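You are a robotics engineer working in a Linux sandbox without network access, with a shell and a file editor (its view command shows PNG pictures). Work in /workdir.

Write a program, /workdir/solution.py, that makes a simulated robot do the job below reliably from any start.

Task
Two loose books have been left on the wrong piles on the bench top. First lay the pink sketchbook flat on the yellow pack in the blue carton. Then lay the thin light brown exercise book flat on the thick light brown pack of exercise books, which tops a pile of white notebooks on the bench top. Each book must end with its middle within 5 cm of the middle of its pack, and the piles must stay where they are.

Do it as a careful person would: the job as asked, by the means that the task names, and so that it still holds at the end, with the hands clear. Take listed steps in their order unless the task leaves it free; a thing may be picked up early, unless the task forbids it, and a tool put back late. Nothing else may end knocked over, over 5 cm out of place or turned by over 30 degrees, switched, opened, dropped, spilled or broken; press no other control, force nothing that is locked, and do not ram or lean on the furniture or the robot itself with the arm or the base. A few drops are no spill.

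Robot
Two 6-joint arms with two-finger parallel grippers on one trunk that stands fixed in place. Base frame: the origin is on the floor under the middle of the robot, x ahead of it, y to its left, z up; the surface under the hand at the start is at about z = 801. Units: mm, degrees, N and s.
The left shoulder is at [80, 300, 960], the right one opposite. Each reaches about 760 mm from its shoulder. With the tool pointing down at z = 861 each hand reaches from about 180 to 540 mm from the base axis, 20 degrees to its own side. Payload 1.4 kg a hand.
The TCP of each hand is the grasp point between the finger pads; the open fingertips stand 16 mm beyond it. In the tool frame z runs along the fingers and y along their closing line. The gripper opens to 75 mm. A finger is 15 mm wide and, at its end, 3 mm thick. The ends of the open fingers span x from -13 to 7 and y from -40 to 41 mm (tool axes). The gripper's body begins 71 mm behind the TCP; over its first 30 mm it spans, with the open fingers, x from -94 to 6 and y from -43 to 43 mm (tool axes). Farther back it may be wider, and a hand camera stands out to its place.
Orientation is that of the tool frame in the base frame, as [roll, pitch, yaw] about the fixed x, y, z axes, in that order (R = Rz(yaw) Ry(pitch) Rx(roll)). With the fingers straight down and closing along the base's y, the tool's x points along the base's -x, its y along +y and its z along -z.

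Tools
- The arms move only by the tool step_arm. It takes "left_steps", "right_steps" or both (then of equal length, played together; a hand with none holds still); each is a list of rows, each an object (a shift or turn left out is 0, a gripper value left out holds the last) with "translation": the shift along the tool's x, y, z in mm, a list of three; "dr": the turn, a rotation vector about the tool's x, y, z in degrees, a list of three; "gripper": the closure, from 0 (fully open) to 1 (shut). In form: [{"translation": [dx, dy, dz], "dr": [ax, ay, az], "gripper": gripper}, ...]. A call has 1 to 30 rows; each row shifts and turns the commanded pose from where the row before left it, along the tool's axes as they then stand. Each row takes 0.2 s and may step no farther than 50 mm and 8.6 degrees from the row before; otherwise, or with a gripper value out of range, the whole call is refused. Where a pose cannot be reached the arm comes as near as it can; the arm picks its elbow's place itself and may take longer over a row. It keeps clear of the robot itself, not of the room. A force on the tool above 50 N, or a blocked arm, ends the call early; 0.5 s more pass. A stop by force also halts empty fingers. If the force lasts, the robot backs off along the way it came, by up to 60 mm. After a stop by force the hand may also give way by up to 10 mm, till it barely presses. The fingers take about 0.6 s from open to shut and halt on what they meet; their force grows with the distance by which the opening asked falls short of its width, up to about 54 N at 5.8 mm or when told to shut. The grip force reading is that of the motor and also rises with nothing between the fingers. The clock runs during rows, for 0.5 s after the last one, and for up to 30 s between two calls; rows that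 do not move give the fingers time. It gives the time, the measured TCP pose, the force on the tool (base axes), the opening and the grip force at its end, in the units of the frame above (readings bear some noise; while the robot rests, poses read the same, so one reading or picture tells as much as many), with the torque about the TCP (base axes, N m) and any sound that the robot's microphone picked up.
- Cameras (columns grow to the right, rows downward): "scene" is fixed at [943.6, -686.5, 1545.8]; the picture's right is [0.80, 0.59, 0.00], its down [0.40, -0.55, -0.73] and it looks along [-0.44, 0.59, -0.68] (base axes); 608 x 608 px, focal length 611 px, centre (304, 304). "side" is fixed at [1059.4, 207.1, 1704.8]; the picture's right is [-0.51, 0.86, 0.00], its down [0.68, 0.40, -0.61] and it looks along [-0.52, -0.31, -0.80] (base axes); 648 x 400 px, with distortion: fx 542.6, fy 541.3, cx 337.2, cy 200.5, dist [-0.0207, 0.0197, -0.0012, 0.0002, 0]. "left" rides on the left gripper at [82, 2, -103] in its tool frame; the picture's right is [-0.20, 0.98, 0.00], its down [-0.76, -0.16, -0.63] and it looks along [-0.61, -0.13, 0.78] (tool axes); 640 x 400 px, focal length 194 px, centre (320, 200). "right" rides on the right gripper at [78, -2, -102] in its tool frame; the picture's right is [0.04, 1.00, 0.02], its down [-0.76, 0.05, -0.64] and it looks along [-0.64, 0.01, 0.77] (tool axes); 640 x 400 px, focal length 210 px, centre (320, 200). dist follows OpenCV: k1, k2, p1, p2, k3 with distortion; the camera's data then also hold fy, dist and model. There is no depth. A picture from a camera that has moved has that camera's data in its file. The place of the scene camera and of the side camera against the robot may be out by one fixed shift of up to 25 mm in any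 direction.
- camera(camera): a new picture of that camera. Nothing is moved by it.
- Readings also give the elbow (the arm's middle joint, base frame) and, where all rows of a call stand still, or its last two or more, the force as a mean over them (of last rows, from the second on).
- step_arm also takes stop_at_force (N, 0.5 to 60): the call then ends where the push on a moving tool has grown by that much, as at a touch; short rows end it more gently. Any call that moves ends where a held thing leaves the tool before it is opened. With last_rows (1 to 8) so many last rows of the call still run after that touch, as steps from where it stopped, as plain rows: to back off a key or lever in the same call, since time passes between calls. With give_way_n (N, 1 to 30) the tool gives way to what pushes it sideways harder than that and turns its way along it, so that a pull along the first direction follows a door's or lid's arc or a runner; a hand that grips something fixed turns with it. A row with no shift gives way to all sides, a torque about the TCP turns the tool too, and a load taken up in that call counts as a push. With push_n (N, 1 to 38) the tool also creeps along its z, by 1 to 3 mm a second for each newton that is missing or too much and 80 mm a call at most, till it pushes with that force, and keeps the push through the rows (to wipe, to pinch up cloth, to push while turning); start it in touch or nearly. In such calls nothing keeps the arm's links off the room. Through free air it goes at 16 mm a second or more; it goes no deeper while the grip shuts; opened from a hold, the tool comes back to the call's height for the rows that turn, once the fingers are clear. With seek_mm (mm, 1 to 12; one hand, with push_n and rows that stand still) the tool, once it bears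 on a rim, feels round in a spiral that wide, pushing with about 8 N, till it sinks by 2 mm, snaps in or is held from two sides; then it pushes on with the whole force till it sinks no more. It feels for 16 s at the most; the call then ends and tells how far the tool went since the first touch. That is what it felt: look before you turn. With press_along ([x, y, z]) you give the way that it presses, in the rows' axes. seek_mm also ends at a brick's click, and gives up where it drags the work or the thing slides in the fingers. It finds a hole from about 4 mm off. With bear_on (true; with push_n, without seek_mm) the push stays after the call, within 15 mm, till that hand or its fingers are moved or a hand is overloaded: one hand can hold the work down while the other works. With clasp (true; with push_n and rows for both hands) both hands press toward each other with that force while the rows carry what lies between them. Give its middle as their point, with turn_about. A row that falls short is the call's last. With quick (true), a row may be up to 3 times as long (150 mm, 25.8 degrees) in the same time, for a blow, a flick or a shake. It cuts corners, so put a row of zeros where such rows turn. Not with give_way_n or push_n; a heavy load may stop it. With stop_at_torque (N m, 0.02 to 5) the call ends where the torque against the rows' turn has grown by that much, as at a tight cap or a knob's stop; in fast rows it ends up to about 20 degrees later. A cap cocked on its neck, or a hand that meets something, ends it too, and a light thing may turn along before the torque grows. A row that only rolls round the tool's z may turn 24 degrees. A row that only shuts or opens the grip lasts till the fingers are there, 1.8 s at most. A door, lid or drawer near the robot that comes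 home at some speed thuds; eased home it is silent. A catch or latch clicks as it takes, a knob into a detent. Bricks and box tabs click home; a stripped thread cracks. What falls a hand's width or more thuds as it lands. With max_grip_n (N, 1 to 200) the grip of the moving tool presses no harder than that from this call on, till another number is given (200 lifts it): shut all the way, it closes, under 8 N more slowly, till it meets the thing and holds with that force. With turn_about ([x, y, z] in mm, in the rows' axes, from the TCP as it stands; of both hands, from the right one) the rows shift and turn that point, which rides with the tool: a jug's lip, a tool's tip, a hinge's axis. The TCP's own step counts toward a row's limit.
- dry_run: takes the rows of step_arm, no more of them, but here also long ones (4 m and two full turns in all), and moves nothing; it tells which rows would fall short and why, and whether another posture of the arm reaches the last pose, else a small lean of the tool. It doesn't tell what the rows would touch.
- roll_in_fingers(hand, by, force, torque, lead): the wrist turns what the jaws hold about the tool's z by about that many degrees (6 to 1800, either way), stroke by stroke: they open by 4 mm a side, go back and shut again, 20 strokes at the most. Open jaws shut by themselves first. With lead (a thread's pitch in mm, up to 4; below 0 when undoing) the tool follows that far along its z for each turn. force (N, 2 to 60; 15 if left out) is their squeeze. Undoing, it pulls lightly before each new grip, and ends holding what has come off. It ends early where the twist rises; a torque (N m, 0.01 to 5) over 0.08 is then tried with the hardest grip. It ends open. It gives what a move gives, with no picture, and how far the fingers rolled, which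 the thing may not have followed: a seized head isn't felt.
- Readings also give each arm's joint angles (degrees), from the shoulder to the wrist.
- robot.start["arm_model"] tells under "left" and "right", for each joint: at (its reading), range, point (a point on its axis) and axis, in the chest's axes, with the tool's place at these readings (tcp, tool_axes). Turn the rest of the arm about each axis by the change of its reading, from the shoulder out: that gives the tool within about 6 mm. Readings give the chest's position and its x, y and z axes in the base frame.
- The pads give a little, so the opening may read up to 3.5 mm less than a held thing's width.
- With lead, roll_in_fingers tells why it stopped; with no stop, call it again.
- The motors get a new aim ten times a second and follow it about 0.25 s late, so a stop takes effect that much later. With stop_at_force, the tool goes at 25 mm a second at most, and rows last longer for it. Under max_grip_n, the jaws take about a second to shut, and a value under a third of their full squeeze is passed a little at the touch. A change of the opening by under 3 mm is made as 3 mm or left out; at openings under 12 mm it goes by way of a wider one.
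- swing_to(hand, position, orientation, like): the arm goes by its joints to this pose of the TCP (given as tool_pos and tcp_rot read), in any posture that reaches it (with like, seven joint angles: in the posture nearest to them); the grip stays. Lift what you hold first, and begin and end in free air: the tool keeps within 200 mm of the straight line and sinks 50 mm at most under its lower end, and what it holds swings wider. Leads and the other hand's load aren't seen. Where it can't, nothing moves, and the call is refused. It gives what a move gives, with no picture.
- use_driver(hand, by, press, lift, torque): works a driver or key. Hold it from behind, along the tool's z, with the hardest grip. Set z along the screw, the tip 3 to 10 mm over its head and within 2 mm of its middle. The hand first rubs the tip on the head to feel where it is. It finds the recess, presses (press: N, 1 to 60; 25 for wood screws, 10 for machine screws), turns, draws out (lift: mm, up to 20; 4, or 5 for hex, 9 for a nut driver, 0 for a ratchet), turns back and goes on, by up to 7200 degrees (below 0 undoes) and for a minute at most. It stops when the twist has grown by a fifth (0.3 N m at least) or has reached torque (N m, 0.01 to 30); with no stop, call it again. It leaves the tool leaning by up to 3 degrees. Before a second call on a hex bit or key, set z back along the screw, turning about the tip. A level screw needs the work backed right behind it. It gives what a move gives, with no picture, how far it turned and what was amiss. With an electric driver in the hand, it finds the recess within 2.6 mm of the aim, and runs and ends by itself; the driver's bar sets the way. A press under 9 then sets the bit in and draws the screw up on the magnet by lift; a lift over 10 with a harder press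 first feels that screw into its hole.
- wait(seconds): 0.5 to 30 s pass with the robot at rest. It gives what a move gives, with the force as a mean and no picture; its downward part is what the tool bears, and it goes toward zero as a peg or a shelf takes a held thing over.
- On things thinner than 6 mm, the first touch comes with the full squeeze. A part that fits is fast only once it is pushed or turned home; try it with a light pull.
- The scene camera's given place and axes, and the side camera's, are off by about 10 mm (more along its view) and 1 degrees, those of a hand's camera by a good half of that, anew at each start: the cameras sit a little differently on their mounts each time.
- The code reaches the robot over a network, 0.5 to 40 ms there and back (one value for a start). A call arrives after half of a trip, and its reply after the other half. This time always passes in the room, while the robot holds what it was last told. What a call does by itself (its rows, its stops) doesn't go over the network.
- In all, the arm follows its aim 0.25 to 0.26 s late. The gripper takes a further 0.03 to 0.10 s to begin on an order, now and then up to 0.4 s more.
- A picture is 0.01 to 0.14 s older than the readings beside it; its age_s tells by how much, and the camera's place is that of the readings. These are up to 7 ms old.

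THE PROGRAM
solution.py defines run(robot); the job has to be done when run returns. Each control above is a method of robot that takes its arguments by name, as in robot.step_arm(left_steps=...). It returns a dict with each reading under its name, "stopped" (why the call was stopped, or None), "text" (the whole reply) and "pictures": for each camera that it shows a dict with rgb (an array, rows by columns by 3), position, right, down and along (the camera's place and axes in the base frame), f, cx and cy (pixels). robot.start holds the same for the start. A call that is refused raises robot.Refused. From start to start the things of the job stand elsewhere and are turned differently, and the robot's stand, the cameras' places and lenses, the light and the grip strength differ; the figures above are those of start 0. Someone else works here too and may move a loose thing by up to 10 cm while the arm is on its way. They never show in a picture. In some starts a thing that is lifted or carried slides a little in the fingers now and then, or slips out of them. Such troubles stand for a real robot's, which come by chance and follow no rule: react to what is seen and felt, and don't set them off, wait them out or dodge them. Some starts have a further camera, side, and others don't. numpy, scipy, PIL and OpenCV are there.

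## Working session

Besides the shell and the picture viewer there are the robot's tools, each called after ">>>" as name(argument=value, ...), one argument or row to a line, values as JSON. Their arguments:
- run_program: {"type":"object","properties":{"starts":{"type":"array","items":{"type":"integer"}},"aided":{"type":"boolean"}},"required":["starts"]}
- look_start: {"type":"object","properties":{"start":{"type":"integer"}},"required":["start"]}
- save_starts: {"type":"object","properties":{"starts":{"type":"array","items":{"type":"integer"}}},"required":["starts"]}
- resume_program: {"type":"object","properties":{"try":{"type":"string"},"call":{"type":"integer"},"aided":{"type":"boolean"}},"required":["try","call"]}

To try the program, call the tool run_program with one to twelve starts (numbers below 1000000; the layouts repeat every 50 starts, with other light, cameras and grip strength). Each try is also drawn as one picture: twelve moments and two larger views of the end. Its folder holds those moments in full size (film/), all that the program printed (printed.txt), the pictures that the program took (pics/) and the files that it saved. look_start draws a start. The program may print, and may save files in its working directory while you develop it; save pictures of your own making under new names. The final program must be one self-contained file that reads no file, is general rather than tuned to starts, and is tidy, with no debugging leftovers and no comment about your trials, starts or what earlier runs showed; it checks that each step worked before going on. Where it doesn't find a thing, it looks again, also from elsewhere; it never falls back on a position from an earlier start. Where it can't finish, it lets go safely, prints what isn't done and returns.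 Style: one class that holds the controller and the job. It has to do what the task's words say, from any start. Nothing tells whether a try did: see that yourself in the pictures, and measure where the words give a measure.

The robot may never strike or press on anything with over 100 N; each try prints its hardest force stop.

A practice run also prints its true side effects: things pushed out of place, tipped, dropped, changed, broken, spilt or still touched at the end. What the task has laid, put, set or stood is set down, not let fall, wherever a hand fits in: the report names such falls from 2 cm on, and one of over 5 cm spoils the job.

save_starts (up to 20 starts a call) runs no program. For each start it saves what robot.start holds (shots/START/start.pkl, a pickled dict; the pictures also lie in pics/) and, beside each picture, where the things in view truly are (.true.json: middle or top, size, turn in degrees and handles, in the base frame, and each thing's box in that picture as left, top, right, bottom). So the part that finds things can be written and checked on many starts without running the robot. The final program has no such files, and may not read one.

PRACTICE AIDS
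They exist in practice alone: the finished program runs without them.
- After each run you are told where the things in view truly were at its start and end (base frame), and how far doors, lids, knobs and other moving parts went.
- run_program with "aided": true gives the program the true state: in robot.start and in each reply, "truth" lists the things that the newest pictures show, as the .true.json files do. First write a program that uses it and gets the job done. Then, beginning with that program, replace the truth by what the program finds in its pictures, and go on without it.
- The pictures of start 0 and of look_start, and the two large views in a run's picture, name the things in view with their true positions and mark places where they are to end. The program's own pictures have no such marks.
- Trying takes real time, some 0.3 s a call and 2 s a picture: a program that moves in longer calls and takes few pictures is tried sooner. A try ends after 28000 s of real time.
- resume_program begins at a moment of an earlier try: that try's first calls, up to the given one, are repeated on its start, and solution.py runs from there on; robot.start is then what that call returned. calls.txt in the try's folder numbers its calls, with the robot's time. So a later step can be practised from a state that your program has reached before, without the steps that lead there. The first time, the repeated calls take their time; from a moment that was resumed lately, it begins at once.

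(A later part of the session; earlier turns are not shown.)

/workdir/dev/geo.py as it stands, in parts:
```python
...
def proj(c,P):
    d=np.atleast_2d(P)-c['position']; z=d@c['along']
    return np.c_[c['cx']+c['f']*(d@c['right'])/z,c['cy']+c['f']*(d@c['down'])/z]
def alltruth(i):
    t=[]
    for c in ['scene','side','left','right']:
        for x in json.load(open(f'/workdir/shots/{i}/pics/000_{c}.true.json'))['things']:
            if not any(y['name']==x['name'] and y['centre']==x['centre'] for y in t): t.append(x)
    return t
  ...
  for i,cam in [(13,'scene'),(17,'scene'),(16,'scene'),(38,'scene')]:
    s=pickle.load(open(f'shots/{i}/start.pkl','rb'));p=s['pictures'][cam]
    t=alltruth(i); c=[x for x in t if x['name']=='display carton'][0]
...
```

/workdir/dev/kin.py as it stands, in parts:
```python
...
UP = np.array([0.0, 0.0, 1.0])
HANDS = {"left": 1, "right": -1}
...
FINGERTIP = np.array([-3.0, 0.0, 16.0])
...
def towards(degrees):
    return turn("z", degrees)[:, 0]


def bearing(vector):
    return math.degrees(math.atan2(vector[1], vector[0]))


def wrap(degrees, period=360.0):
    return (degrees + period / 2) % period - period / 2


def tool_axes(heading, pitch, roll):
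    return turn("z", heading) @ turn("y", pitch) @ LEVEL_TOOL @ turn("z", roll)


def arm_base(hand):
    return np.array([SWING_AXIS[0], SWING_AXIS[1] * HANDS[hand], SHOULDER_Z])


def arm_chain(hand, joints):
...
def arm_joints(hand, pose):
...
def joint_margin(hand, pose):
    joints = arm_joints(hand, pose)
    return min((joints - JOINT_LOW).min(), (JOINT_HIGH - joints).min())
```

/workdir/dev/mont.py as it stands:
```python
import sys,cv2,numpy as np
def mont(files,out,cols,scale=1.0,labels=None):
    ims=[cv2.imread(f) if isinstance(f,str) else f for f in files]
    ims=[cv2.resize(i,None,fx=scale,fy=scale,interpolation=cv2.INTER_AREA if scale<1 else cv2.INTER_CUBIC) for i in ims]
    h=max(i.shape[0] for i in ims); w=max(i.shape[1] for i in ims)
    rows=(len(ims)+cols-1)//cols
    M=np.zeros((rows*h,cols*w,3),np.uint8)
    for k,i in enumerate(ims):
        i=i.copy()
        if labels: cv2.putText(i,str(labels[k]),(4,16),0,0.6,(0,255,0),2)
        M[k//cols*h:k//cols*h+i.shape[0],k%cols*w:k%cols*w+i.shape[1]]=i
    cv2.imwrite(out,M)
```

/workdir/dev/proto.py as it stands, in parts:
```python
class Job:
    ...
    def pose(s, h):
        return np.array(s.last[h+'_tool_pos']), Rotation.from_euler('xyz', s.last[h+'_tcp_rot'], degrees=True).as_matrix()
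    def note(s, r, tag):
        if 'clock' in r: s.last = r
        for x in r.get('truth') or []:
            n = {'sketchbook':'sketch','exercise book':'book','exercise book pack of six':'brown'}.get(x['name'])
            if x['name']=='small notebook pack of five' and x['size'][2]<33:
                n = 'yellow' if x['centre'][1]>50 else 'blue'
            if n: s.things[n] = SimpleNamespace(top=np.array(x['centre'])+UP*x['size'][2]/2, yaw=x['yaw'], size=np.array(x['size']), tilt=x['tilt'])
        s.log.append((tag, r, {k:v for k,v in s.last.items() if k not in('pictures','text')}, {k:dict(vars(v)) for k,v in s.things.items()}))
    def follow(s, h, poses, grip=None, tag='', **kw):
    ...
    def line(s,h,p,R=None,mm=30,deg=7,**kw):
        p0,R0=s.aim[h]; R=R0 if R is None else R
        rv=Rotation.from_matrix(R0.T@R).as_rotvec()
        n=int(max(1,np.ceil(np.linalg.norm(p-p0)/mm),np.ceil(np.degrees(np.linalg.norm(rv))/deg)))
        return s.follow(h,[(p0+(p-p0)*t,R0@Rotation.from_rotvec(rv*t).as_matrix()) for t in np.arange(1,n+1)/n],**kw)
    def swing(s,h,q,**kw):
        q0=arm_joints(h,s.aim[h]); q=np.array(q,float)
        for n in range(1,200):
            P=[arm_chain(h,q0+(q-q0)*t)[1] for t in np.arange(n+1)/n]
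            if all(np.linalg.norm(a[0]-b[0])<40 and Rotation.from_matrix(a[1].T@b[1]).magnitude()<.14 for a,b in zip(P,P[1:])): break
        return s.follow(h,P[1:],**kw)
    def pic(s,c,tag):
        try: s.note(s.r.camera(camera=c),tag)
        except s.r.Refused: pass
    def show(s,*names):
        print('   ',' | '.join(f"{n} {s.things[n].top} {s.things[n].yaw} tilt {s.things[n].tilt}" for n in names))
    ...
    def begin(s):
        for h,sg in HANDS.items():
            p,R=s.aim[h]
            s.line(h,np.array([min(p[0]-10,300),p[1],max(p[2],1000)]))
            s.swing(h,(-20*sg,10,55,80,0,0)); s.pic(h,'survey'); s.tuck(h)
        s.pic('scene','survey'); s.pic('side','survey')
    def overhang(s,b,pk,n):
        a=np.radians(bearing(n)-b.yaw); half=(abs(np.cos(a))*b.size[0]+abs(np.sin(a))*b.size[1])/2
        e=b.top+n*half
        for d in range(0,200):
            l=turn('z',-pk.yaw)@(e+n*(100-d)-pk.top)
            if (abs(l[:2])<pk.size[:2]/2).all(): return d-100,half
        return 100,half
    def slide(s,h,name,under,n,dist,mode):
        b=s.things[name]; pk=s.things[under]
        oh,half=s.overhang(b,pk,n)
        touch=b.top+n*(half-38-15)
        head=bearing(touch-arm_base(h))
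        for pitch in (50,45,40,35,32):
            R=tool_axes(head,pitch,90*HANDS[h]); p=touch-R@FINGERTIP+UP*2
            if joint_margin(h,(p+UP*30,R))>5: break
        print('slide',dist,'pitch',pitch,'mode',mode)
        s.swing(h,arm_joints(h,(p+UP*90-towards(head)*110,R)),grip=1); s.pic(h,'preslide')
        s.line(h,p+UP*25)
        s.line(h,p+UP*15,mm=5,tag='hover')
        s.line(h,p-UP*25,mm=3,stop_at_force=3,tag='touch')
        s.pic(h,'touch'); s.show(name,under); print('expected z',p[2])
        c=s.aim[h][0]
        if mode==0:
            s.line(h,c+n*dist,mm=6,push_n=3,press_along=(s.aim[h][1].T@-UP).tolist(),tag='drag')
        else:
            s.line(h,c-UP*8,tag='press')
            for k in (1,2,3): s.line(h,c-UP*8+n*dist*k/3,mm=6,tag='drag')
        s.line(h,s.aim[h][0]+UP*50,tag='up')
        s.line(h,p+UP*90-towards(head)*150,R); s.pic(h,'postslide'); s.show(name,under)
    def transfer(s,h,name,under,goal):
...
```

View /workdir/dev/m.png

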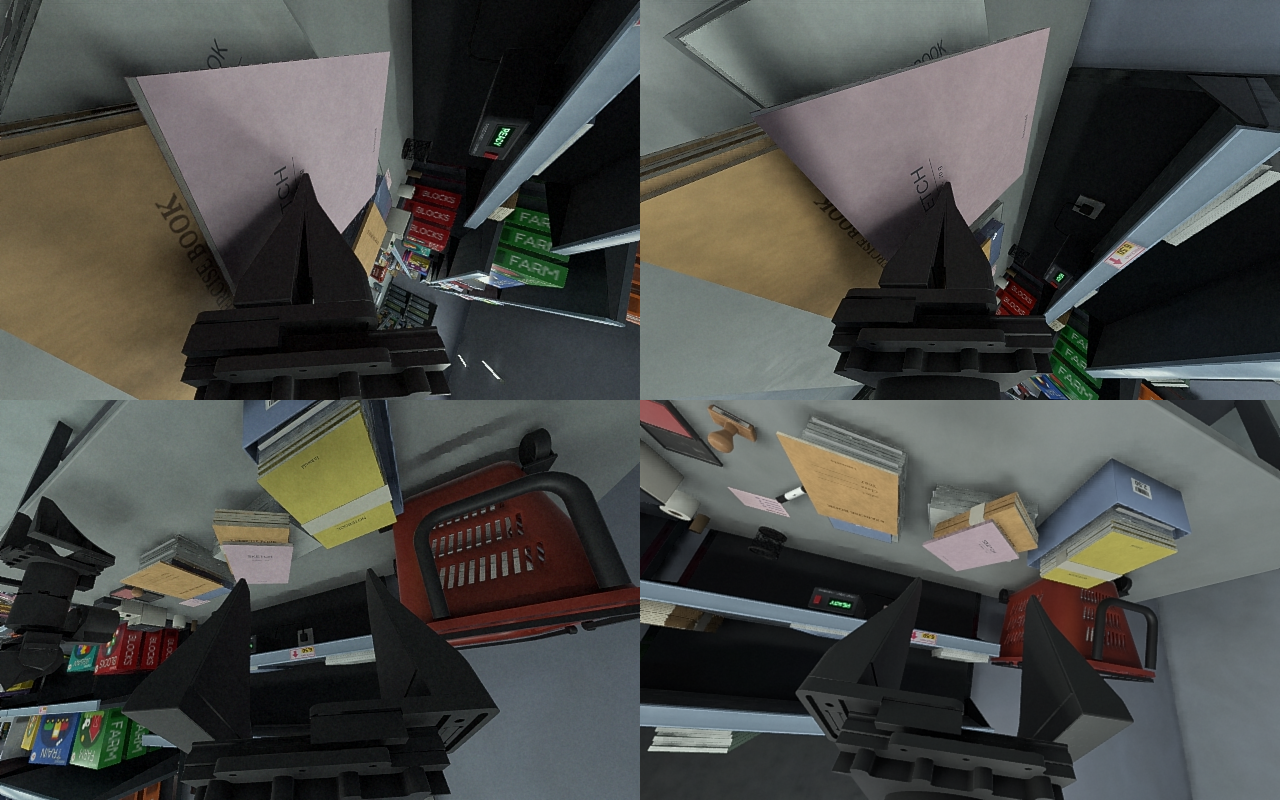

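```bash
cd /workdir; cat dev/kin.py dev/proto.py > solution.py; cat >> solution.py <<'E'

def run(robot):
    import sys
    sys.stdout=open('out.txt','w')
    np.set_printoptions(precision=1,suppress=True,linewidth=200)
    j=Job(robot)
    try:
        j.begin()
        b=j.things['sketch']
        h='left' if b.top[1]>0 else 'right'
        direct=bearing(b.top-arm_base('left'))
        k=min(range(4),key=lambda k:abs(wrap(b.yaw+90*k+180-direct*0.4)))
        for press,dist in ((4,30),(8,30),(15,30)):
            b=j.things['sketch'];n=towards(b.yaw+90*k)
            oh,half=j.overhang(b,j.things['brown'],n)
            if oh>25: dist=-dist
            touch=b.top+n*(half-38-15)
            head=bearing(touch-arm_base(h))
            for pitch in (60,55,50,45,40,35,32):
                R=tool_axes(head,pitch,90*HANDS[h]); p=touch-R@FINGERTIP+UP*2
                if joint_margin(h,(p+UP*30,R))>5: break
            j.swing(h,arm_joints(h,(p+UP*90-towards(head)*110,R)),grip=1); j.pic(h,'preslide')
            j.line(h,p+UP*30)
            j.line(h,p-UP*5,mm=6,tag='DOWN pitch %d'%pitch)
            kw=dict(push_n=press,press_along=(R.T@-UP).tolist())
            j.follow(h,[j.aim[h]]*5+[(j.aim[h][0]+n*dist*t,j.aim[h][1]) for t in np.arange(1,11)/10],tag='DRAG %d %d'%(press,dist),**kw)
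            print('TEXT',j.last['text'].replace('\n',' ; '))
            j.line(h,j.aim[h][0]+UP*110-towards(head)*15,tag='UP');j.pic(h,'touch'); j.show('sketch','brown')
            j.note(robot.swing_to(hand=h,position=(p+UP*90-towards(head)*110).tolist(),orientation=Rotation.from_matrix(R).as_euler('xyz',degrees=True).tolist()),'sw')
            j.aim[h]=(p+UP*90-towards(head)*110,R)
            print('SW',j.pose(h)[0]-j.aim[h][0])
    finally:
        pickle.dump(j.log,open('log.pkl','wb'));sys.stdout.flush()
E
```

```text
(no output)
```

>>> run_program(
  starts=[27,16,31],
  aided=true,
)

```text
start 27: the program ran to its end; ended at 43 s after 34 calls; force stops 0; side effects: none; picture: runs/006_start27/film.png
truly, at the start (base frame, mm): sketchbook middle [668.0, 142.0, 915.0], turned 86.0 degrees; small notebook pack of five middle [596.0, 396.0, 933.0], turned -96.0 degrees; exercise book middle [599.0, -138.0, 903.0], turned -97.0 degrees; exercise book pack of six middle [622.0, 137.0, 890.0], turned 86.0 degrees; rubber stamp middle [557.0, -422.0, 839.0], turned -151.0 degrees; small notebook pack of five middle [643.0, -143.0, 885.0], turned -97.0 degrees; small notebook pack of five middle [596.0, 396.0, 899.0], turned -98.0 degrees; notebook pack of five middle [663.0, -146.0, 853.0], turned -97.0 degrees; small notebook pack of five middle [598.0, 396.0, 861.0], turned -96.0 degrees; small notebook pack of five middle [594.0, 408.0, 823.0], turned 76.0 degrees; notebook pack of five middle [663.0, -146.0, 818.0], turned -97.0 degrees; display carton middle [598.0, 411.0, 854.0], turned -97.0 degrees; marker pen middle [753.0, -367.0, 809.0], turned -136.0 degrees; ink pad middle [691.0, -567.0, 808.0], turned -97.0 degrees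; notebook pack of five middle [684.0, 143.0, 853.0], turned 13.0 degrees; notebook pack of five middle [684.0, 143.0, 818.0], turned 13.0 degrees
truly, at the end (base frame, mm): sketchbook middle [653.0, 146.0, 915.0], turned 85.0 degrees; small notebook pack of five middle [596.0, 396.0, 933.0], turned -96.0 degrees; exercise book middle [599.0, -138.0, 903.0], turned -97.0 degrees; exercise book pack of six middle [622.0, 137.0, 890.0], turned 86.0 degrees; notebook pack of five middle [685.0, 143.0, 853.0], turned 13.0 degrees; small notebook pack of five middle [596.0, 396.0, 899.0], turned -98.0 degrees; notebook pack of five middle [684.0, 143.0, 818.0], turned 13.0 degrees; small notebook pack of five middle [598.0, 396.0, 861.0], turned -96.0 degrees; display carton middle [598.0, 411.0, 854.0], turned -97.0 degrees; small notebook pack of five middle [594.0, 408.0, 823.0], turned 76.0 degrees; small notebook pack of five middle [643.0, -143.0, 885.0], turned -97.0 degrees; notebook pack of five middle [663.0, -146.0, 853.0], turned -97.0 degrees; notebook pack of five middle [663.0, -146.0, 818.0], turned -97.0 degrees; bench basket front left wheel middle [784.0, 436.0, 831.0], turned to 0.0 degrees (shut 0.0, open 360.0); rubber stamp middle [557.0, -422.0, 839.0], turned -151.0 degrees
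truly, parts that move: bench basket front left wheel turns from 0 (shut) to 360 (open) degrees: 0 at the start, 0 to 0 on the way, 0 at the end

start 16: the program ran to its end; ended at 43 s after 34 calls; force stops 0; side effects: none; picture: runs/006_start16/film.png
truly, at the start (base frame, mm): sketchbook middle [715.0, -71.0, 905.0], turned 57.0 degrees; small notebook pack of five middle [571.0, 182.0, 923.0], turned -83.0 degrees; exercise book middle [685.0, -351.0, 893.0], turned -86.0 degrees; exercise book pack of six middle [672.0, -54.0, 880.0], turned 57.0 degrees; small notebook pack of five middle [571.0, 182.0, 889.0], turned -84.0 degrees; small notebook pack of five middle [574.0, 183.0, 851.0], turned -83.0 degrees; small notebook pack of five middle [576.0, 187.0, 813.0], turned 92.0 degrees; display carton middle [581.0, 188.0, 841.0], turned -86.0 degrees; small notebook pack of five middle [730.0, -348.0, 875.0], turned -86.0 degrees; notebook pack of five middle [750.0, -347.0, 843.0], turned -86.0 degrees; notebook pack of five middle [750.0, -347.0, 808.0], turned -86.0 degrees; bench basket pull handle middle [644.0, 388.0, 1016.0], turned to -0.0 degrees (shut 0.0, open 140.0); notebook pack of five middle [723.0, -56.0, 843.0], turned 16.0 degrees; notebook pack of five middle [719.0, -52.0, 808.0], turned 15.0 degrees; rubber stamp middle [719.0, -595.0, 829.0], turned -102.0 degrees
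truly, at the end (base frame, mm): sketchbook middle [713.0, -71.0, 905.0], turned 58.0 degrees; small notebook pack of five middle [571.0, 182.0, 923.0], turned -83.0 degrees; exercise book middle [685.0, -351.0, 893.0], turned -86.0 degrees; exercise book pack of six middle [672.0, -54.0, 880.0], turned 57.0 degrees; notebook pack of five middle [723.0, -56.0, 843.0], turned 16.0 degrees; notebook pack of five middle [719.0, -52.0, 808.0], turned 15.0 degrees; small notebook pack of five middle [571.0, 182.0, 889.0], turned -84.0 degrees; small notebook pack of five middle [574.0, 183.0, 851.0], turned -83.0 degrees; small notebook pack of five middle [730.0, -348.0, 875.0], turned -86.0 degrees; display carton middle [581.0, 188.0, 841.0], turned -86.0 degrees; small notebook pack of five middle [576.0, 187.0, 813.0], turned 92.0 degrees; notebook pack of five middle [750.0, -347.0, 843.0], turned -86.0 degrees; notebook pack of five middle [750.0, -347.0, 808.0], turned -86.0 degrees; bench basket pull handle middle [644.0, 388.0, 1016.0], turned to -0.0 degrees (shut 0.0, open 140.0); bench basket front left wheel middle [759.0, 248.0, 821.0], turned to 0.0 degrees (shut 0.0, open 360.0)
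truly, parts that move: bench basket pull handle turns from 0 (shut) to 140 (open) degrees: -0 at the start, -0 to -0 on the way, -0 at the end; bench basket front handle turns from 0 (shut) to 92 (open) degrees: -0 at the start, -0 to -0 on the way, -0 at the end; bench basket front left wheel turns from 0 (shut) to 360 (open) degrees: 0 at the start, 0 to 0 on the way, 0 at the end

start 31: the program ran to its end; ended at 42 s after 34 calls; force stops 0; side effects: none; picture: runs/006_start31/film.png
truly, at the start (base frame, mm): sketchbook middle [607.0, -81.0, 910.0], turned 54.0 degrees; small notebook pack of five middle [511.0, 213.0, 928.0], turned -91.0 degrees; exercise book middle [536.0, -328.0, 898.0], turned -96.0 degrees; exercise book pack of six middle [565.0, -62.0, 886.0], turned 54.0 degrees; small notebook pack of five middle [581.0, -332.0, 881.0], turned -96.0 degrees; notebook pack of five middle [601.0, -334.0, 848.0], turned -96.0 degrees; notebook pack of five middle [601.0, -334.0, 813.0], turned -96.0 degrees; small notebook pack of five middle [511.0, 213.0, 894.0], turned -92.0 degrees; small notebook pack of five middle [514.0, 213.0, 856.0], turned -91.0 degrees; small notebook pack of five middle [515.0, 228.0, 818.0], turned 86.0 degrees; display carton middle [524.0, 221.0, 848.0], turned -96.0 degrees; notebook pack of five middle [632.0, -65.0, 848.0], turned -3.0 degrees; notebook pack of five middle [632.0, -65.0, 813.0], turned -3.0 degrees; rubber stamp middle [511.0, -614.0, 835.0], turned -146.0 degrees; bench basket pull handle middle [620.0, 407.0, 1021.0], turned to -0.0 degrees (shut 0.0, open 140.0); bench basket front left wheel middle [710.0, 250.0, 827.0], turned to 0.0 degrees (shut 0.0, open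 360.0)
truly, at the end (base frame, mm): sketchbook middle [597.0, -79.0, 910.0], turned 57.0 degrees; small notebook pack of five middle [511.0, 213.0, 928.0], turned -91.0 degrees; exercise book middle [536.0, -328.0, 898.0], turned -96.0 degrees; exercise book pack of six middle [565.0, -62.0, 886.0], turned 54.0 degrees; notebook pack of five middle [632.0, -65.0, 848.0], turned -3.0 degrees; notebook pack of five middle [632.0, -65.0, 813.0], turned -3.0 degrees; small notebook pack of five middle [581.0, -332.0, 881.0], turned -96.0 degrees; notebook pack of five middle [601.0, -334.0, 848.0], turned -96.0 degrees; notebook pack of five middle [601.0, -334.0, 813.0], turned -96.0 degrees; small notebook pack of five middle [511.0, 213.0, 894.0], turned -92.0 degrees; small notebook pack of five middle [514.0, 213.0, 856.0], turned -91.0 degrees; display carton middle [524.0, 221.0, 848.0], turned -96.0 degrees; small notebook pack of five middle [515.0, 228.0, 818.0], turned 86.0 degrees; bench basket pull handle middle [620.0, 407.0, 1021.0], turned to -0.0 degrees (shut 0.0, open 140.0)
truly, parts that move: bench basket pull handle turns from 0 (shut) to 140 (open) degrees: -0 at the start, -0 to -0 on the way, -0 at the end; bench basket front left wheel turns from 0 (shut) to 360 (open) degrees: 0 at the start, 0 to 0 on the way, 0 at the end; bench basket front handle turns from 0 (shut) to 92 (open) degrees: -0 at the start, -0 to -0 on the way, -0 at the end
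```

```bash
cd /workdir; for s in 27 16 31; do grep -E '^(DOWN|DRAG|UP|SW|    sketch)' runs/006_start$s/out.txt | sed 's/  */ /g; s/gap [0-9.]* [0-9.]*//' | cut -c1-170; done; grep TEXT runs/006_start27/out.txt | head -1
```

```text
DOWN pitch 60 left t 17.1 at [615.2 149.6 940.4] err [ 1. -0.7 10. ] [-0.2 -0.7 0.2] F [0.0, -1.1, 1.9]  
DRAG 4 30 left t 20.7 at [611. 147.6 930.5] err [26.7 -4.8 0.1] [-1.8 -7.1 0.1] F [7.0, -1.7, 3.5]  
UP left t 22.0 at [ 584.8 154.9 1007.1] err [-11.7 3.3 -33.4] [ 2.3 7.3 -0.2] F [3.9, -1.4, -0.5]  
 sketch [662. 144. 919.5] 86.0 tilt 0 | brown [622. 137. 910.] 86.0 tilt 0
SW [ 2. 0.9 -2.2]
DOWN pitch 60 left t 27.2 at [608.1 151.8 939.4] err [-0.1 -0.5 9. ] [-0.2 -0.8 0.3] F [5.2, -3.6, 2.4]  
DRAG 8 30 left t 30.7 at [608.2 148.6 929.8] err [29.9 -5.8 -0.6] [-2.3 -8.6 0.1] F [6.3, -2.6, 4.2]  
UP left t 32.1 at [581.9 156.5 998.5] err [-11.8 3.9 -41.3] [ 2.9 8.9 -0.2] F [-4.0, 1.6, -3.5]  
 sketch [657. 145. 919.5] 85.0 tilt 0 | brown [622. 137. 910.] 86.0 tilt 0
SW [ 2.2 0.9 -1.6]
DOWN pitch 60 left t 37.2 at [603.5 154.2 937.8] err [0.2 0.1 7.4] [-0.2 -0.6 0.2] F [3.6, -1.2, 2.1]  
DRAG 15 30 left t 40.8 at [611. 149.4 927.8] err [37.6 -7.3 -2.6] [ -2.9 -12.2 0.5] F [2.1, -1.1, 8.9]  
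UP left t 42.1 at [582.8 157.3 974.8] err [-13.7 3.9 -63. ] [ 3.3 11.8 -0.7] F [-7.6, 2.1, -3.4]  
 sketch [653. 146. 919.5] 85.0 tilt 0 | brown [622. 137. 910.] 86.0 tilt 0
SW [ 4.8 -0.6 3.7]
DOWN pitch 45 right t 16.8 at [665.7 -51.2 929.2] err [-0.6 1.3 11.4] [ 0.4 -0.8 -0.2] F [-0.9, 0.5, 1.4]  
DRAG 4 30 right t 20.4 at [662.8 -33.6 925.8] err [21.7 2.6 8. ] [ 2.3 -7.6 -0.5] F [6.2, 2.6, 4.4]  
UP right t 21.7 at [643.1 -39.6 988.6] err [ -5.8 -0.3 -47.2] [-2.9 7.4 0.4] F [-2.9, -2.7, -2.4]  
 sketch [713. -72. 909.5] 57.0 tilt 0 | brown [672. -54. 900.] 57.0 tilt 0
SW [ 0.9 0.6 -4.2]
DOWN pitch 50 right t 26.8 at [669.2 -50.9 928.7] err [4. 2.2 9.9] [ 0.5 -1.4 -0.3] F [7.8, 3.5, 3.1]  
DRAG 8 30 right t 30.3 at [664.7 -33.7 926. ] err [24.6 3.1 7.2] [ 2.4 -8.1 -0.7] F [7.0, 2.8, 5.3]  
UP right t 31.6 at [ 642.3 -38.5 1001.5] err [ -8.5 0.9 -34.5] [-2.3 6.7 0.6] F [-0.6, 0.5, 0.2]  
 sketch [712. -72. 909.5] 59.0 tilt 0 | brown [672. -54. 900.] 57.0 tilt 0
SW [ 0.6 0.5 -5.2]
DOWN pitch 50 right t 37.0 at [666.5 -52. 928.6] err [3.2 2.5 9.8] [ 0.6 -1.5 -0.2] F [7.1, 4.4, 2.7]  
DRAG 15 30 right t 40.5 at [676.6 -36.3 923.7] err [39. 2.7 4.9] [ 3.9 -13.3 -1.4] F [7.0, 0.8, 8.8]  
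UP right t 41.9 at [650.1 -38.3 964.5] err [-12.6 3.7 -69.2] [-4.1 12.2 1.5] F [-11.5, -6.4, -3.3]  
 sketch [713. -71. 909.5] 58.0 tilt 0 | brown [672. -54. 900.] 57.0 tilt 0
SW [ 1.3 0.5 -1.7]
DOWN pitch 60 right t 16.8 at [563.1 -58.9 933.3] err [0. 0.7 7.9] [ 0.3 -0.6 -0.2] F [1.1, 1.2, 1.4]  
DRAG 4 30 right t 20.4 at [561.2 -48.4 927.2] err [22.4 -6.5 1.8] [ 0.5 -5.5 -1.7] F [6.8, 1.4, 4.8]  
UP right t 21.7 at [ 538.2 -50.3 1005.1] err [ -9.5 4.6 -32.1] [-1.2 5.8 1.6] F [-3.8, -2.1, -2.7]  
 sketch [605. -81. 914.5] 55.0 tilt 0 | brown [565. -62. 906.] 54.0 tilt 0
SW [ 0.3 1.4 -3. ]
DOWN pitch 60 right t 26.7 at [560.1 -59. 934. ] err [-0.5 1.2 8.6] [ 0.4 -0.6 -0.2] F [-0.5, -0.1, 3.4]  
DRAG 8 30 right t 30.2 at [563. -50.7 926.4] err [27. -7.7 1. ] [ 0.7 -7.3 -2.4] F [4.0, -1.0, 5.3]  
UP right t 31.5 at [538.6 -51.2 990.8] err [-10.9 6.1 -45.6] [-1.6 7.8 2.2] F [-1.3, -2.2, -2.4]  
 sketch [603. -81. 914.5] 55.0 tilt 0 | brown [565. -62. 906.] 54.0 tilt 0
SW [ 0.3 1.4 -2.2]
DOWN pitch 60 right t 36.5 at [558.1 -58.3 934.1] err [-0.5 1.9 8.7] [ 0.4 -0.6 -0.3] F [0.6, 0.6, 2.1]  
DRAG 15 30 right t 40.0 at [569.5 -46.2 924.7] err [35.5 -3.2 -0.7] [ 1.9 -10.8 -2.7] F [1.9, -0.8, 9.9]  
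UP right t 41.3 at [544.1 -50.3 969.9] err [-11.9 2.5 -64.8] [-2.5 10.8 2.6] F [-7.6, -5.4, -4.0]  
 sketch [597. -79. 914.5] 57.0 tilt 0 | brown [565. -62. 906.] 54.0 tilt 0
SW [2.3 2.2 2.2]
TEXT clock: 20.7 ; left_tool_pos: [611.0, 147.6, 930.5] ; left_tcp_rot: [142.7, -0.1, 74.7] ; left_ft_force: [7.0, -1.7, 3.5] ; left_ft_torque: [-0.04, -0.12, 0.02] ; left_finger_gap: 0.0 ; left_finger_force: 39.8 ; left_joint angles: [20.9, 37.5, 0.0, 77.1, 28.2, 93.5, -85.6] ; left_elbow: [229.0, 236.0, 1168.8] ; right_tool_pos: [238.9, -299.0, 1090.7] ; right_tcp_rot: [-179.9, 39.9, 179.8] ; right_ft_force: [0.8, 2.6, 2.7] ; right_ft_torque: [-0.06, 0.08, -0.07] ; right_finger_gap: 74.9 ; right_finger_force: 0.1 ; right_joint angles: [0.9, -40.1, 0.0, 109.7, 70.5, 90.8, 0.8] ; right_elbow: [-90.1, -302.0, 1161.9] ; left joints allow a turn about the tool's z of: [30.0, -210.0] ; chest position: [0.1, -0.1, 959.9] ; chest axes: [[1.0, 0.0, 0.0], [0.0, 1.0, 0.0], [0.0, 0.0, 1.0]]
```

```bash
cd /workdir; cat >> dev/kin.py <<'E'


JOINT_STIFFNESS = np.array([80.0, 80.0, 80.0, 10.0, 10.0, 10.0])


def joint_give(hand, joints, force):
    """How far beyond `joints` the motors must aim for the fingertips to exert `force`."""
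    def tip(angles):
        position, axes = arm_chain(hand, angles)[1]
        return position + axes @ FINGERTIP
    levers = np.array([tip(joints + step) - tip(joints - step) for step in np.eye(6) / 2]) / math.radians(1) / 1000
    return np.degrees(levers @ force / JOINT_STIFFNESS)
E
cat dev/kin.py dev/proto.py > solution.py; cat >> solution.py <<'E'

def run(robot):
    import sys
    sys.stdout=open('out.txt','w')
    np.set_printoptions(precision=1,suppress=True,linewidth=200)
    j=Job(robot)
    try:
        j.begin()
        b=j.things['sketch']
        h='left' if b.top[1]>0 else 'right'
        direct=bearing(b.top-arm_base('left'))
        k=min(range(4),key=lambda k:abs(wrap(b.yaw+90*k+180-direct*0.4)))
        def tip():
            p,R=j.pose(h);return p+R@FINGERTIP
        for press,dist in ((3,30),(6,30),(12,30)):
            b=j.things['sketch'];n=towards(b.yaw+90*k)
            oh,half=j.overhang(b,j.things['brown'],n)
            if oh>25: dist=-dist
            touch=b.top+n*(half-38-15)
            head=bearing(touch-arm_base(h))
            for pitch in (50,45,40,35,32):
                R=tool_axes(head,pitch,90*HANDS[h]); p=touch-R@FINGERTIP+UP*2
                if joint_margin(h,(p+UP*30,R))>10: break
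            j.swing(h,arm_joints(h,(p+UP*90-towards(head)*110,R)),grip=1); j.pic(h,'preslide')
            j.line(h,p+UP*30)
            j.line(h,p,mm=6,tag='DOWN pitch %d'%pitch)
            def ff(P,F):
                q=arm_joints(h,(P,R)); return arm_chain(h,q+joint_give(h,q,F))[1]
            def rep(P): print('Q',tip()-touch,'dq',arm_joints(h,j.pose(h))-arm_joints(h,(P,R)),'ff',arm_joints(h,j.aim[h])-arm_joints(h,(P,R)),j.last[h+'_ft_force'])
            j.follow(h,[ff(p,-UP*press*t) for t in np.arange(1,6)/5],tag='PRESS');rep(p)
            Ft=n*np.sign(dist)*(press+2)*.5
            j.follow(h,[ff(p,-UP*press+Ft*t) for t in np.arange(1,4)/3]+[ff(p+n*dist*t,-UP*press+Ft) for t in np.arange(1,9)/8],tag='DRAG %d %d'%(press,dist));rep(p+n*dist)
            j.line(h,p+n*dist+UP*40,R,mm=20,deg=4)
            j.line(h,p+UP*90-towards(head)*150,R,tag='UP');j.pic(h,'postslide'); j.show('sketch','brown')
    finally:
        pickle.dump(j.log,open('log.pkl','wb'));sys.stdout.flush()
E
```

```text
(no output)
```

>>> run_program(
  starts=[27,16,38],
  aided=true,
)

```text
start 27: the program ran to its end; ended at 46 s after 37 calls; force stops 1, the hardest at 50 N; side effects: spare pack was pushed out of place; booklet doesn't lie flat; picture: runs/007_start27/film.png
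truly, at the start (base frame, mm): sketchbook middle [668.0, 142.0, 915.0], turned 86.0 degrees; small notebook pack of five middle [596.0, 396.0, 933.0], turned -96.0 degrees; exercise book middle [599.0, -138.0, 903.0], turned -97.0 degrees; exercise book pack of six middle [622.0, 137.0, 890.0], turned 86.0 degrees; rubber stamp middle [557.0, -422.0, 839.0], turned -151.0 degrees; small notebook pack of five middle [643.0, -143.0, 885.0], turned -97.0 degrees; small notebook pack of five middle [596.0, 396.0, 899.0], turned -98.0 degrees; notebook pack of five middle [663.0, -146.0, 853.0], turned -97.0 degrees; small notebook pack of five middle [598.0, 396.0, 861.0], turned -96.0 degrees; small notebook pack of five middle [594.0, 408.0, 823.0], turned 76.0 degrees; notebook pack of five middle [663.0, -146.0, 818.0], turned -97.0 degrees; display carton middle [598.0, 411.0, 854.0], turned -97.0 degrees; marker pen middle [753.0, -367.0, 809.0], turned -136.0 degrees; ink pad middle [691.0, -567.0, 808.0], turned -97.0 degrees; notebook pack of five middle [684.0, 143.0, 853.0], turned 13.0 degrees; notebook pack of five middle [684.0, 143.0, 818.0], turned 13.0 degrees
truly, at the end (base frame, mm): sketchbook middle [464.0, 144.0, 847.0], turned 98.0 degrees; small notebook pack of five middle [596.0, 396.0, 933.0], turned -96.0 degrees; exercise book middle [599.0, -138.0, 903.0], turned -97.0 degrees; exercise book pack of six middle [567.0, 144.0, 868.0], turned 98.0 degrees; small notebook pack of five middle [596.0, 396.0, 899.0], turned -98.0 degrees; small notebook pack of five middle [598.0, 396.0, 861.0], turned -96.0 degrees; notebook pack of five middle [703.0, 144.0, 853.0], turned 8.0 degrees; notebook pack of five middle [684.0, 143.0, 818.0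], turned 13.0 degrees; display carton middle [598.0, 411.0, 854.0], turned -97.0 degrees; small notebook pack of five middle [594.0, 408.0, 823.0], turned 76.0 degrees; small notebook pack of five middle [643.0, -143.0, 885.0], turned -97.0 degrees; rubber stamp middle [557.0, -422.0, 839.0], turned -151.0 degrees; notebook pack of five middle [663.0, -146.0, 853.0], turned -97.0 degrees
truly, parts that move: bench basket front left wheel turns from 0 (shut) to 360 (open) degrees: 0 at the start, 0 to 0 on the way, 0 at the end

start 16: the program ran to its end; ended at 47 s after 37 calls; force stops 0; side effects: none; picture: runs/007_start16/film.png
truly, at the start (base frame, mm): sketchbook middle [715.0, -71.0, 905.0], turned 57.0 degrees; small notebook pack of five middle [571.0, 182.0, 923.0], turned -83.0 degrees; exercise book middle [685.0, -351.0, 893.0], turned -86.0 degrees; exercise book pack of six middle [672.0, -54.0, 880.0], turned 57.0 degrees; small notebook pack of five middle [571.0, 182.0, 889.0], turned -84.0 degrees; small notebook pack of five middle [574.0, 183.0, 851.0], turned -83.0 degrees; small notebook pack of five middle [576.0, 187.0, 813.0], turned 92.0 degrees; display carton middle [581.0, 188.0, 841.0], turned -86.0 degrees; small notebook pack of five middle [730.0, -348.0, 875.0], turned -86.0 degrees; notebook pack of five middle [750.0, -347.0, 843.0], turned -86.0 degrees; notebook pack of five middle [750.0, -347.0, 808.0], turned -86.0 degrees; bench basket pull handle middle [644.0, 388.0, 1016.0], turned to -0.0 degrees (shut 0.0, open 140.0); notebook pack of five middle [723.0, -56.0, 843.0], turned 16.0 degrees; notebook pack of five middle [719.0, -52.0, 808.0], turned 15.0 degrees; rubber stamp middle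 [719.0, -595.0, 829.0], turned -102.0 degrees
truly, at the end (base frame, mm): sketchbook middle [661.0, -42.0, 905.0], turned 58.0 degrees; small notebook pack of five middle [571.0, 182.0, 923.0], turned -83.0 degrees; exercise book middle [685.0, -351.0, 893.0], turned -86.0 degrees; exercise book pack of six middle [672.0, -54.0, 880.0], turned 57.0 degrees; notebook pack of five middle [722.0, -56.0, 843.0], turned 16.0 degrees; notebook pack of five middle [719.0, -52.0, 808.0], turned 15.0 degrees; small notebook pack of five middle [571.0, 182.0, 889.0], turned -84.0 degrees; small notebook pack of five middle [574.0, 183.0, 851.0], turned -83.0 degrees; display carton middle [581.0, 188.0, 841.0], turned -86.0 degrees; small notebook pack of five middle [576.0, 187.0, 813.0], turned 92.0 degrees; small notebook pack of five middle [730.0, -348.0, 875.0], turned -86.0 degrees; notebook pack of five middle [750.0, -347.0, 843.0], turned -86.0 degrees; notebook pack of five middle [750.0, -347.0, 808.0], turned -86.0 degrees; bench basket pull handle middle [644.0, 388.0, 1016.0], turned to -0.0 degrees (shut 0.0, open 140.0)
truly, parts that move: bench basket pull handle turns from 0 (shut) to 140 (open) degrees: -0 at the start, -0 to -0 on the way, -0 at the end; bench basket front handle turns from 0 (shut) to 92 (open) degrees: -0 at the start, -0 to -0 on the way, -0 at the end; bench basket front left wheel turns from 0 (shut) to 360 (open) degrees: 0 at the start, 0 to 0 on the way, 0 at the end

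start 38: the program ran to its end; ended at 49 s after 37 calls; force stops 0; side effects: spare pack was pushed out of place; booklet doesn't lie flat; picture: runs/007_start38/film.png
truly, at the start (base frame, mm): sketchbook middle [682.0, 28.0, 917.0], turned 90.0 degrees; small notebook pack of five middle [573.0, 289.0, 935.0], turned 91.0 degrees; exercise book middle [607.0, -259.0, 905.0], turned -93.0 degrees; exercise book pack of six middle [637.0, 19.0, 892.0], turned 90.0 degrees; small notebook pack of five middle [652.0, -261.0, 887.0], turned -93.0 degrees; small notebook pack of five middle [564.0, 288.0, 825.0], turned 90.0 degrees; small notebook pack of five middle [570.0, 289.0, 863.0], turned 91.0 degrees; small notebook pack of five middle [573.0, 289.0, 901.0], turned 90.0 degrees; display carton middle [569.0, 288.0, 853.0], turned -93.0 degrees; notebook pack of five middle [672.0, -262.0, 855.0], turned -93.0 degrees; notebook pack of five middle [672.0, -262.0, 820.0], turned -93.0 degrees; rubber stamp middle [611.0, -510.0, 841.0], turned -97.0 degrees; marker pen middle [699.0, -545.0, 811.0], turned -75.0 degrees; bench basket pull handle middle [656.0, 479.0, 1028.0], turned to -0.0 degrees (shut 0.0, open 140.0); notebook pack of five middle [697.0, 15.0, 855.0], turned -4.0 degrees; notebook pack of five middle [697.0, 15.0, 820.0], turned -4.0 degrees
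truly, at the end (base frame, mm): sketchbook middle [466.0, 40.0, 848.0], turned 85.0 degrees; small notebook pack of five middle [573.0, 289.0, 935.0], turned 91.0 degrees; exercise book middle [607.0, -259.0, 905.0], turned -93.0 degrees; exercise book pack of six middle [580.0, 22.0, 875.0], turned 85.0 degrees; small notebook pack of five middle [573.0, 289.0, 901.0], turned 90.0 degrees; small notebook pack of five middle [570.0, 289.0, 863.0], turned 91.0 degrees; small notebook pack of five middle [564.0, 288.0, 825.0], turned 90.0 degrees; display carton middle [569.0, 288.0, 853.0], turned -93.0 degrees
truly, parts that move: bench basket pull handle turns from 0 (shut) to 140 (open) degrees: -0 at the start, -0 to -0 on the way, -0 at the end; bench basket front left wheel turns from 0 (shut) to 360 (open) degrees: 0 at the start, 0 to 0 on the way, 0 at the end
```

```bash
cd /workdir; for s in 27 16 38; do grep -E '^(Q|LIMIT|    sketch)' runs/007_start$s/out.txt | sed 's/  */ /g; s/gap [0-9.]* [0-9.]*//' | cut -c1-170; done
```

```text
Q [-5.4 0.1 -1.6] dq [-0.2 -0.3 0.6 0.8 -0. -0.3] ff [-0. 1.2 0.9 2.8 -0.7 -0.5] [-2.0, 0.6, 2.8]
Q [-30.4 1.9 -1.6] dq [ 0. 0.3 0. 0. -0.2 -0. ] ff [-0.2 1.2 1.3 5.4 -1. -0.9] [9.0, -3.1, 2.9]
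 sketch [661. 143. 919.5] 86.0 tilt 0 | brown [622. 137. 910.] 86.0 tilt 0
Q [-6.7 0.5 -2.9] dq [-0.1 -0.4 0.7 1. -0.4 -0.4] ff [ 0. 2.4 1.7 5.5 -1.4 -0.9] [-1.7, -0.4, 5.2]
Q [-33.5 2.5 -4. ] dq [ 0.1 0.2 0.4 0.5 -0.5 0.2] ff [-0.3 2.4 2.5 9.8 -1.9 -1.6] [6.8, -1.8, 5.4]
 sketch [638. 151. 919.5] 88.0 tilt 0 | brown [622. 137. 910.] 86.0 tilt 0
Q [-10.2 0.9 -5.7] dq [-0.1 -0.3 0.7 2. -0.6 -0.5] ff [-0. 4.5 3.4 11. -2.7 -1.8] [1.0, -0.5, 12.5]
Q [-56.5 -6. -37.3] dq [-0.9 3.8 -2.7 9.2 -2.9 -0.2] ff [-0.9 3.8 -2.7 9.2 -2.9 -0.2] [-1.9, -0.5, -1.0]
 sketch [464. 144. 851.5] 98.0 tilt 25 | brown [567. 144. 888.] 98.0 tilt 28
Q [-0.8 1.7 6.5] dq [ 0.2 -0.5 0.1 -0. -0.1 0.2] ff [0. 1.4 0.9 3.1 0.6 0.5] [7.2, 3.9, 4.3]
Q [-21.6 18.6 6.2] dq [ 0. 0.1 -0.3 -0.9 -0. -0.5] ff [1. 1.4 1.1 4.2 2.7 0.7] [11.3, 3.7, 2.9]
 sketch [706. -65. 909.5] 57.0 tilt 0 | brown [672. -54. 900.] 57.0 tilt 0
Q [-0.7 2.4 4. ] dq [ 0.3 -0.1 0. -0.2 -0.4 0.3] ff [0. 2.7 1.8 5.5 1.3 0.9] [5.9, 4.1, 8.2]
Q [-25. 21.2 3.7] dq [ 0.2 -0.2 0.3 -0.8 0.6 -0.6] ff [1.6 2.7 2. 7.5 4.7 1.3] [7.0, 1.2, 6.5]
 sketch [689. -56. 909.5] 57.0 tilt 0 | brown [672. -54. 900.] 57.0 tilt 0
Q [-4.4 0.1 0.2] dq [ 0.2 -0.3 0.3 0.9 0.1 0.3] ff [ 0. 5.4 3.6 11.1 2.6 1.8] [1.8, 1.9, 14.0]
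Q [-28.2 22.3 0.4] dq [ 0.2 -0. 0.1 0.2 1.5 -0.9] ff [ 2.7 5.3 4. 14.2 8.8 2.5] [7.1, -2.0, 12.5]
 sketch [661. -42. 909.5] 58.0 tilt 0 | brown [672. -54. 900.] 57.0 tilt 0
Q [-6.4 0.9 -6.6] dq [-0.1 0.1 0.5 1.1 -0.2 -0.4] ff [ 0. 1.3 0.9 2.8 -0.7 -0.5] [6.4, -4.4, 5.1]
Q [-32.7 -0.4 -7. ] dq [-0. 0.8 -0.3 1. -0.5 0.5] ff [-0.5 1.3 1.2 5.1 -1.6 -0.9] [7.4, -3.3, 3.9]
 sketch [663. 29. 921.5] 90.0 tilt 0 | brown [637. 19. 912.] 90.0 tilt 0
Q [-7.4 2. -8.3] dq [-0.1 0.2 0.6 1.4 -0.3 -0.2] ff [ 0. 2.6 1.8 5.5 -1.3 -0.9] [-6.6, 3.2, 3.6]
Q [-62.7 5.4 -35.7] dq [-0.7 1.1 1.2 6.9 -1.9 -0.8] ff [-0.8 2.5 2.3 9.3 -3. -1.6] [-0.6, -0.8, 3.8]
 sketch [440. 44. 844.5] 85.0 tilt 20 | brown [580. 22. 895.] 85.0 tilt 33
Q [-31.9 23. -35.6] dq [-0.2 1.7 1.6 6.8 -1.6 -0.9] ff [ 0. 3.4 2.9 10.8 -3. -1.8] [-1.2, 1.4, 5.5]
Q [ 12.8 22.5 -28.6] dq [ 0.5 1.8 1.5 3.9 1.2 -1.1] ff [ 1.1 3.2 1.5 4.7 0.6 -0.7] [-5.0, 2.1, 4.3]
 sketch [466. 40. 852.5] 85.0 tilt 24 | brown [580. 22. 895.] 85.0 tilt 32
```

```bash
cd /workdir
cat > dev/col.py <<'E'
from geo import *
import matplotlib; matplotlib.use('Agg'); import matplotlib.pyplot as plt
fig,ax=plt.subplots(1,2,figsize=(13,6))
for i in range(40):
    s=pickle.load(open(f'/workdir/shots/{i}/start.pkl','rb'))
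    for c in('scene','side'):
        im=cv2.GaussianBlur(s['pictures'][c]['rgb'].astype(np.float32),(0,0),1.2)
        L=np.log(im+4);ab=np.dstack([L[...,0]-L[...,1],L[...,2]-L[...,1]])
        br=im.mean(2)
        m=(br>70)&(np.abs(ab).max(2)<.3); g=np.median(ab[m],0)
        t=json.load(open(f'/workdir/shots/{i}/pics/000_{c}.true.json'))['things']
        for x in t:
            col={'sketchbook':'m','exercise book':'brown'}.get(x['name'])
            if x['name'].startswith('small') and x['size'][2]<33 and x['centre'][1]>50: col='y'
            if not col: continue
            l,tp,r,b=x['box'];w=r-l;h=b-tp
            P=ab[tp+h//4:b-h//4,l+w//4:r-w//4].reshape(-1,2)
            if col!='m': P=P[(P[:,1]<-.2)&(P[:,0]<.5)]
            if len(P)<100: continue
            v=np.median(P,0)
            ax[0].plot(*v,'.',color=col);ax[1].plot(*(v-g),'.',color=col)
        ax[0].plot(*g,'k.')
        P=proj(s['pictures'][c],np.c_[np.random.uniform(450,900,300),np.random.uniform(-500,200,300),np.full(300,801)]).astype(int)
        P=P[(P>0).all(1)&(P<ab.shape[1::-1]).all(1)];P=P[m[P[:,1],P[:,0]]]
        ax[1].plot(*(np.median(ab[P[:,1],P[:,0]],0)-g),'g.')
for a in ax:a.grid()
plt.tight_layout();plt.savefig('/workdir/dev/m.png',dpi=80)
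E
cd dev; python3 col.py
```

```text
Traceback (most recent call last):
  File "/workdir/dev/col.py", line 2, in <module>
    import matplotlib; matplotlib.use('Agg'); import matplotlib.pyplot as plt
    ^^^^^^^^^^^^^^^^^
ModuleNotFoundError: No module named 'matplotlib'
```

View /workdir/dev/m.png

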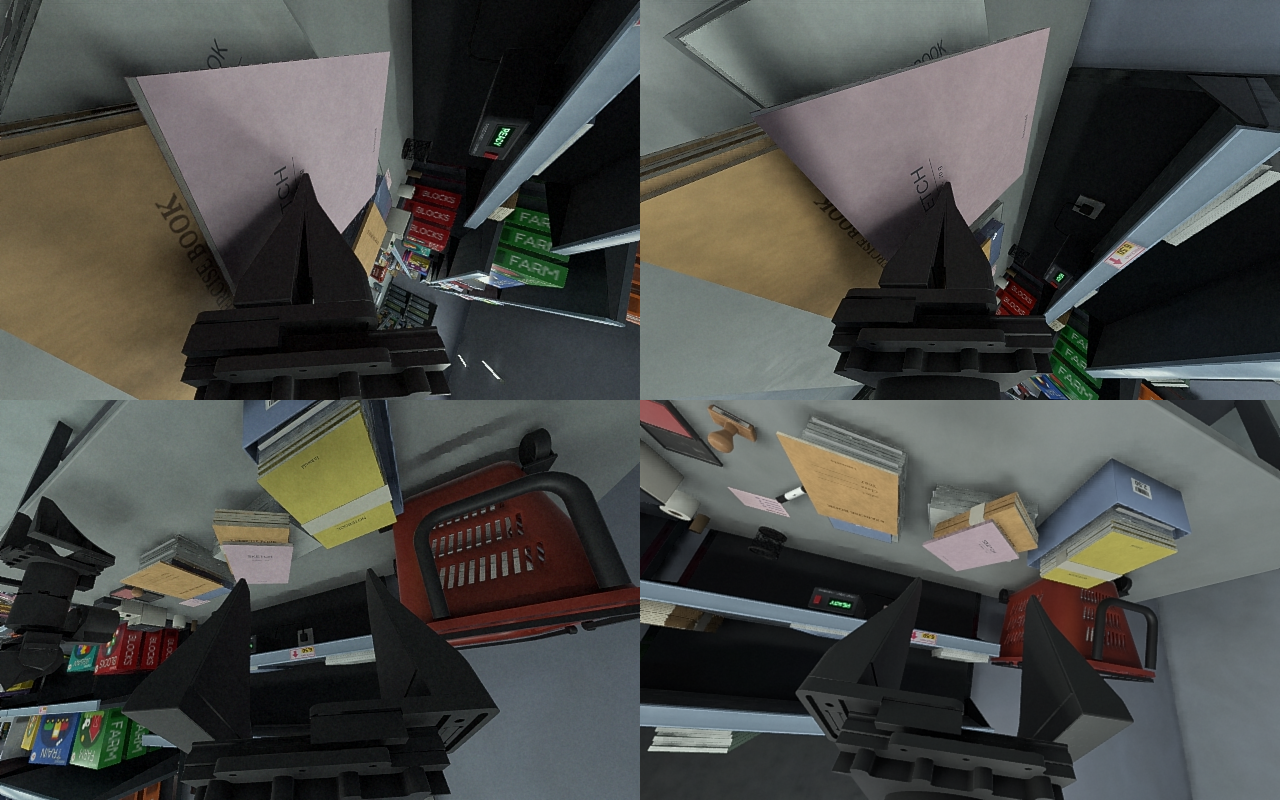

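```bash
cd /workdir/dev; python3 - <<'E'
s=open('col.py').read()
s=s.replace("import matplotlib; matplotlib.use('Agg'); import matplotlib.pyplot as plt\nfig,ax=plt.subplots(1,2,figsize=(13,6))","""
class A:
    def __init__(s):
        s.im=np.full((680,360,3),255,np.uint8)
        for v in np.arange(-1.4,.61,.2):
            cv2.line(s.im,s.p(v,-2),s.p(v,2),(220,220,220));cv2.line(s.im,s.p(-2,v),s.p(2,v),(220,220,220))
            cv2.putText(s.im,'%.1f'%v,s.p(-.3,v),0,.35,(0,0,0));cv2.putText(s.im,'%.1f'%v,s.p(v,.26),0,.35,(0,0,0))
    def p(s,a,b): return int((a+.3)*400),int((.3-b)*400)
    def plot(s,a,b,f,color=None):
        cv2.circle(s.im,s.p(a,b),2,{'m':(255,0,255),'brown':(0,70,160),'y':(0,200,200),'k':(0,0,0),'g':(0,160,0)}[color or f[0]],-1)
ax=[A(),A()]""").split('for a in ax:a.grid')[0]+"cv2.imwrite('m.png',np.hstack([a.im for a in ax]))"
exec(s)
E
```

```text
(no output)
```

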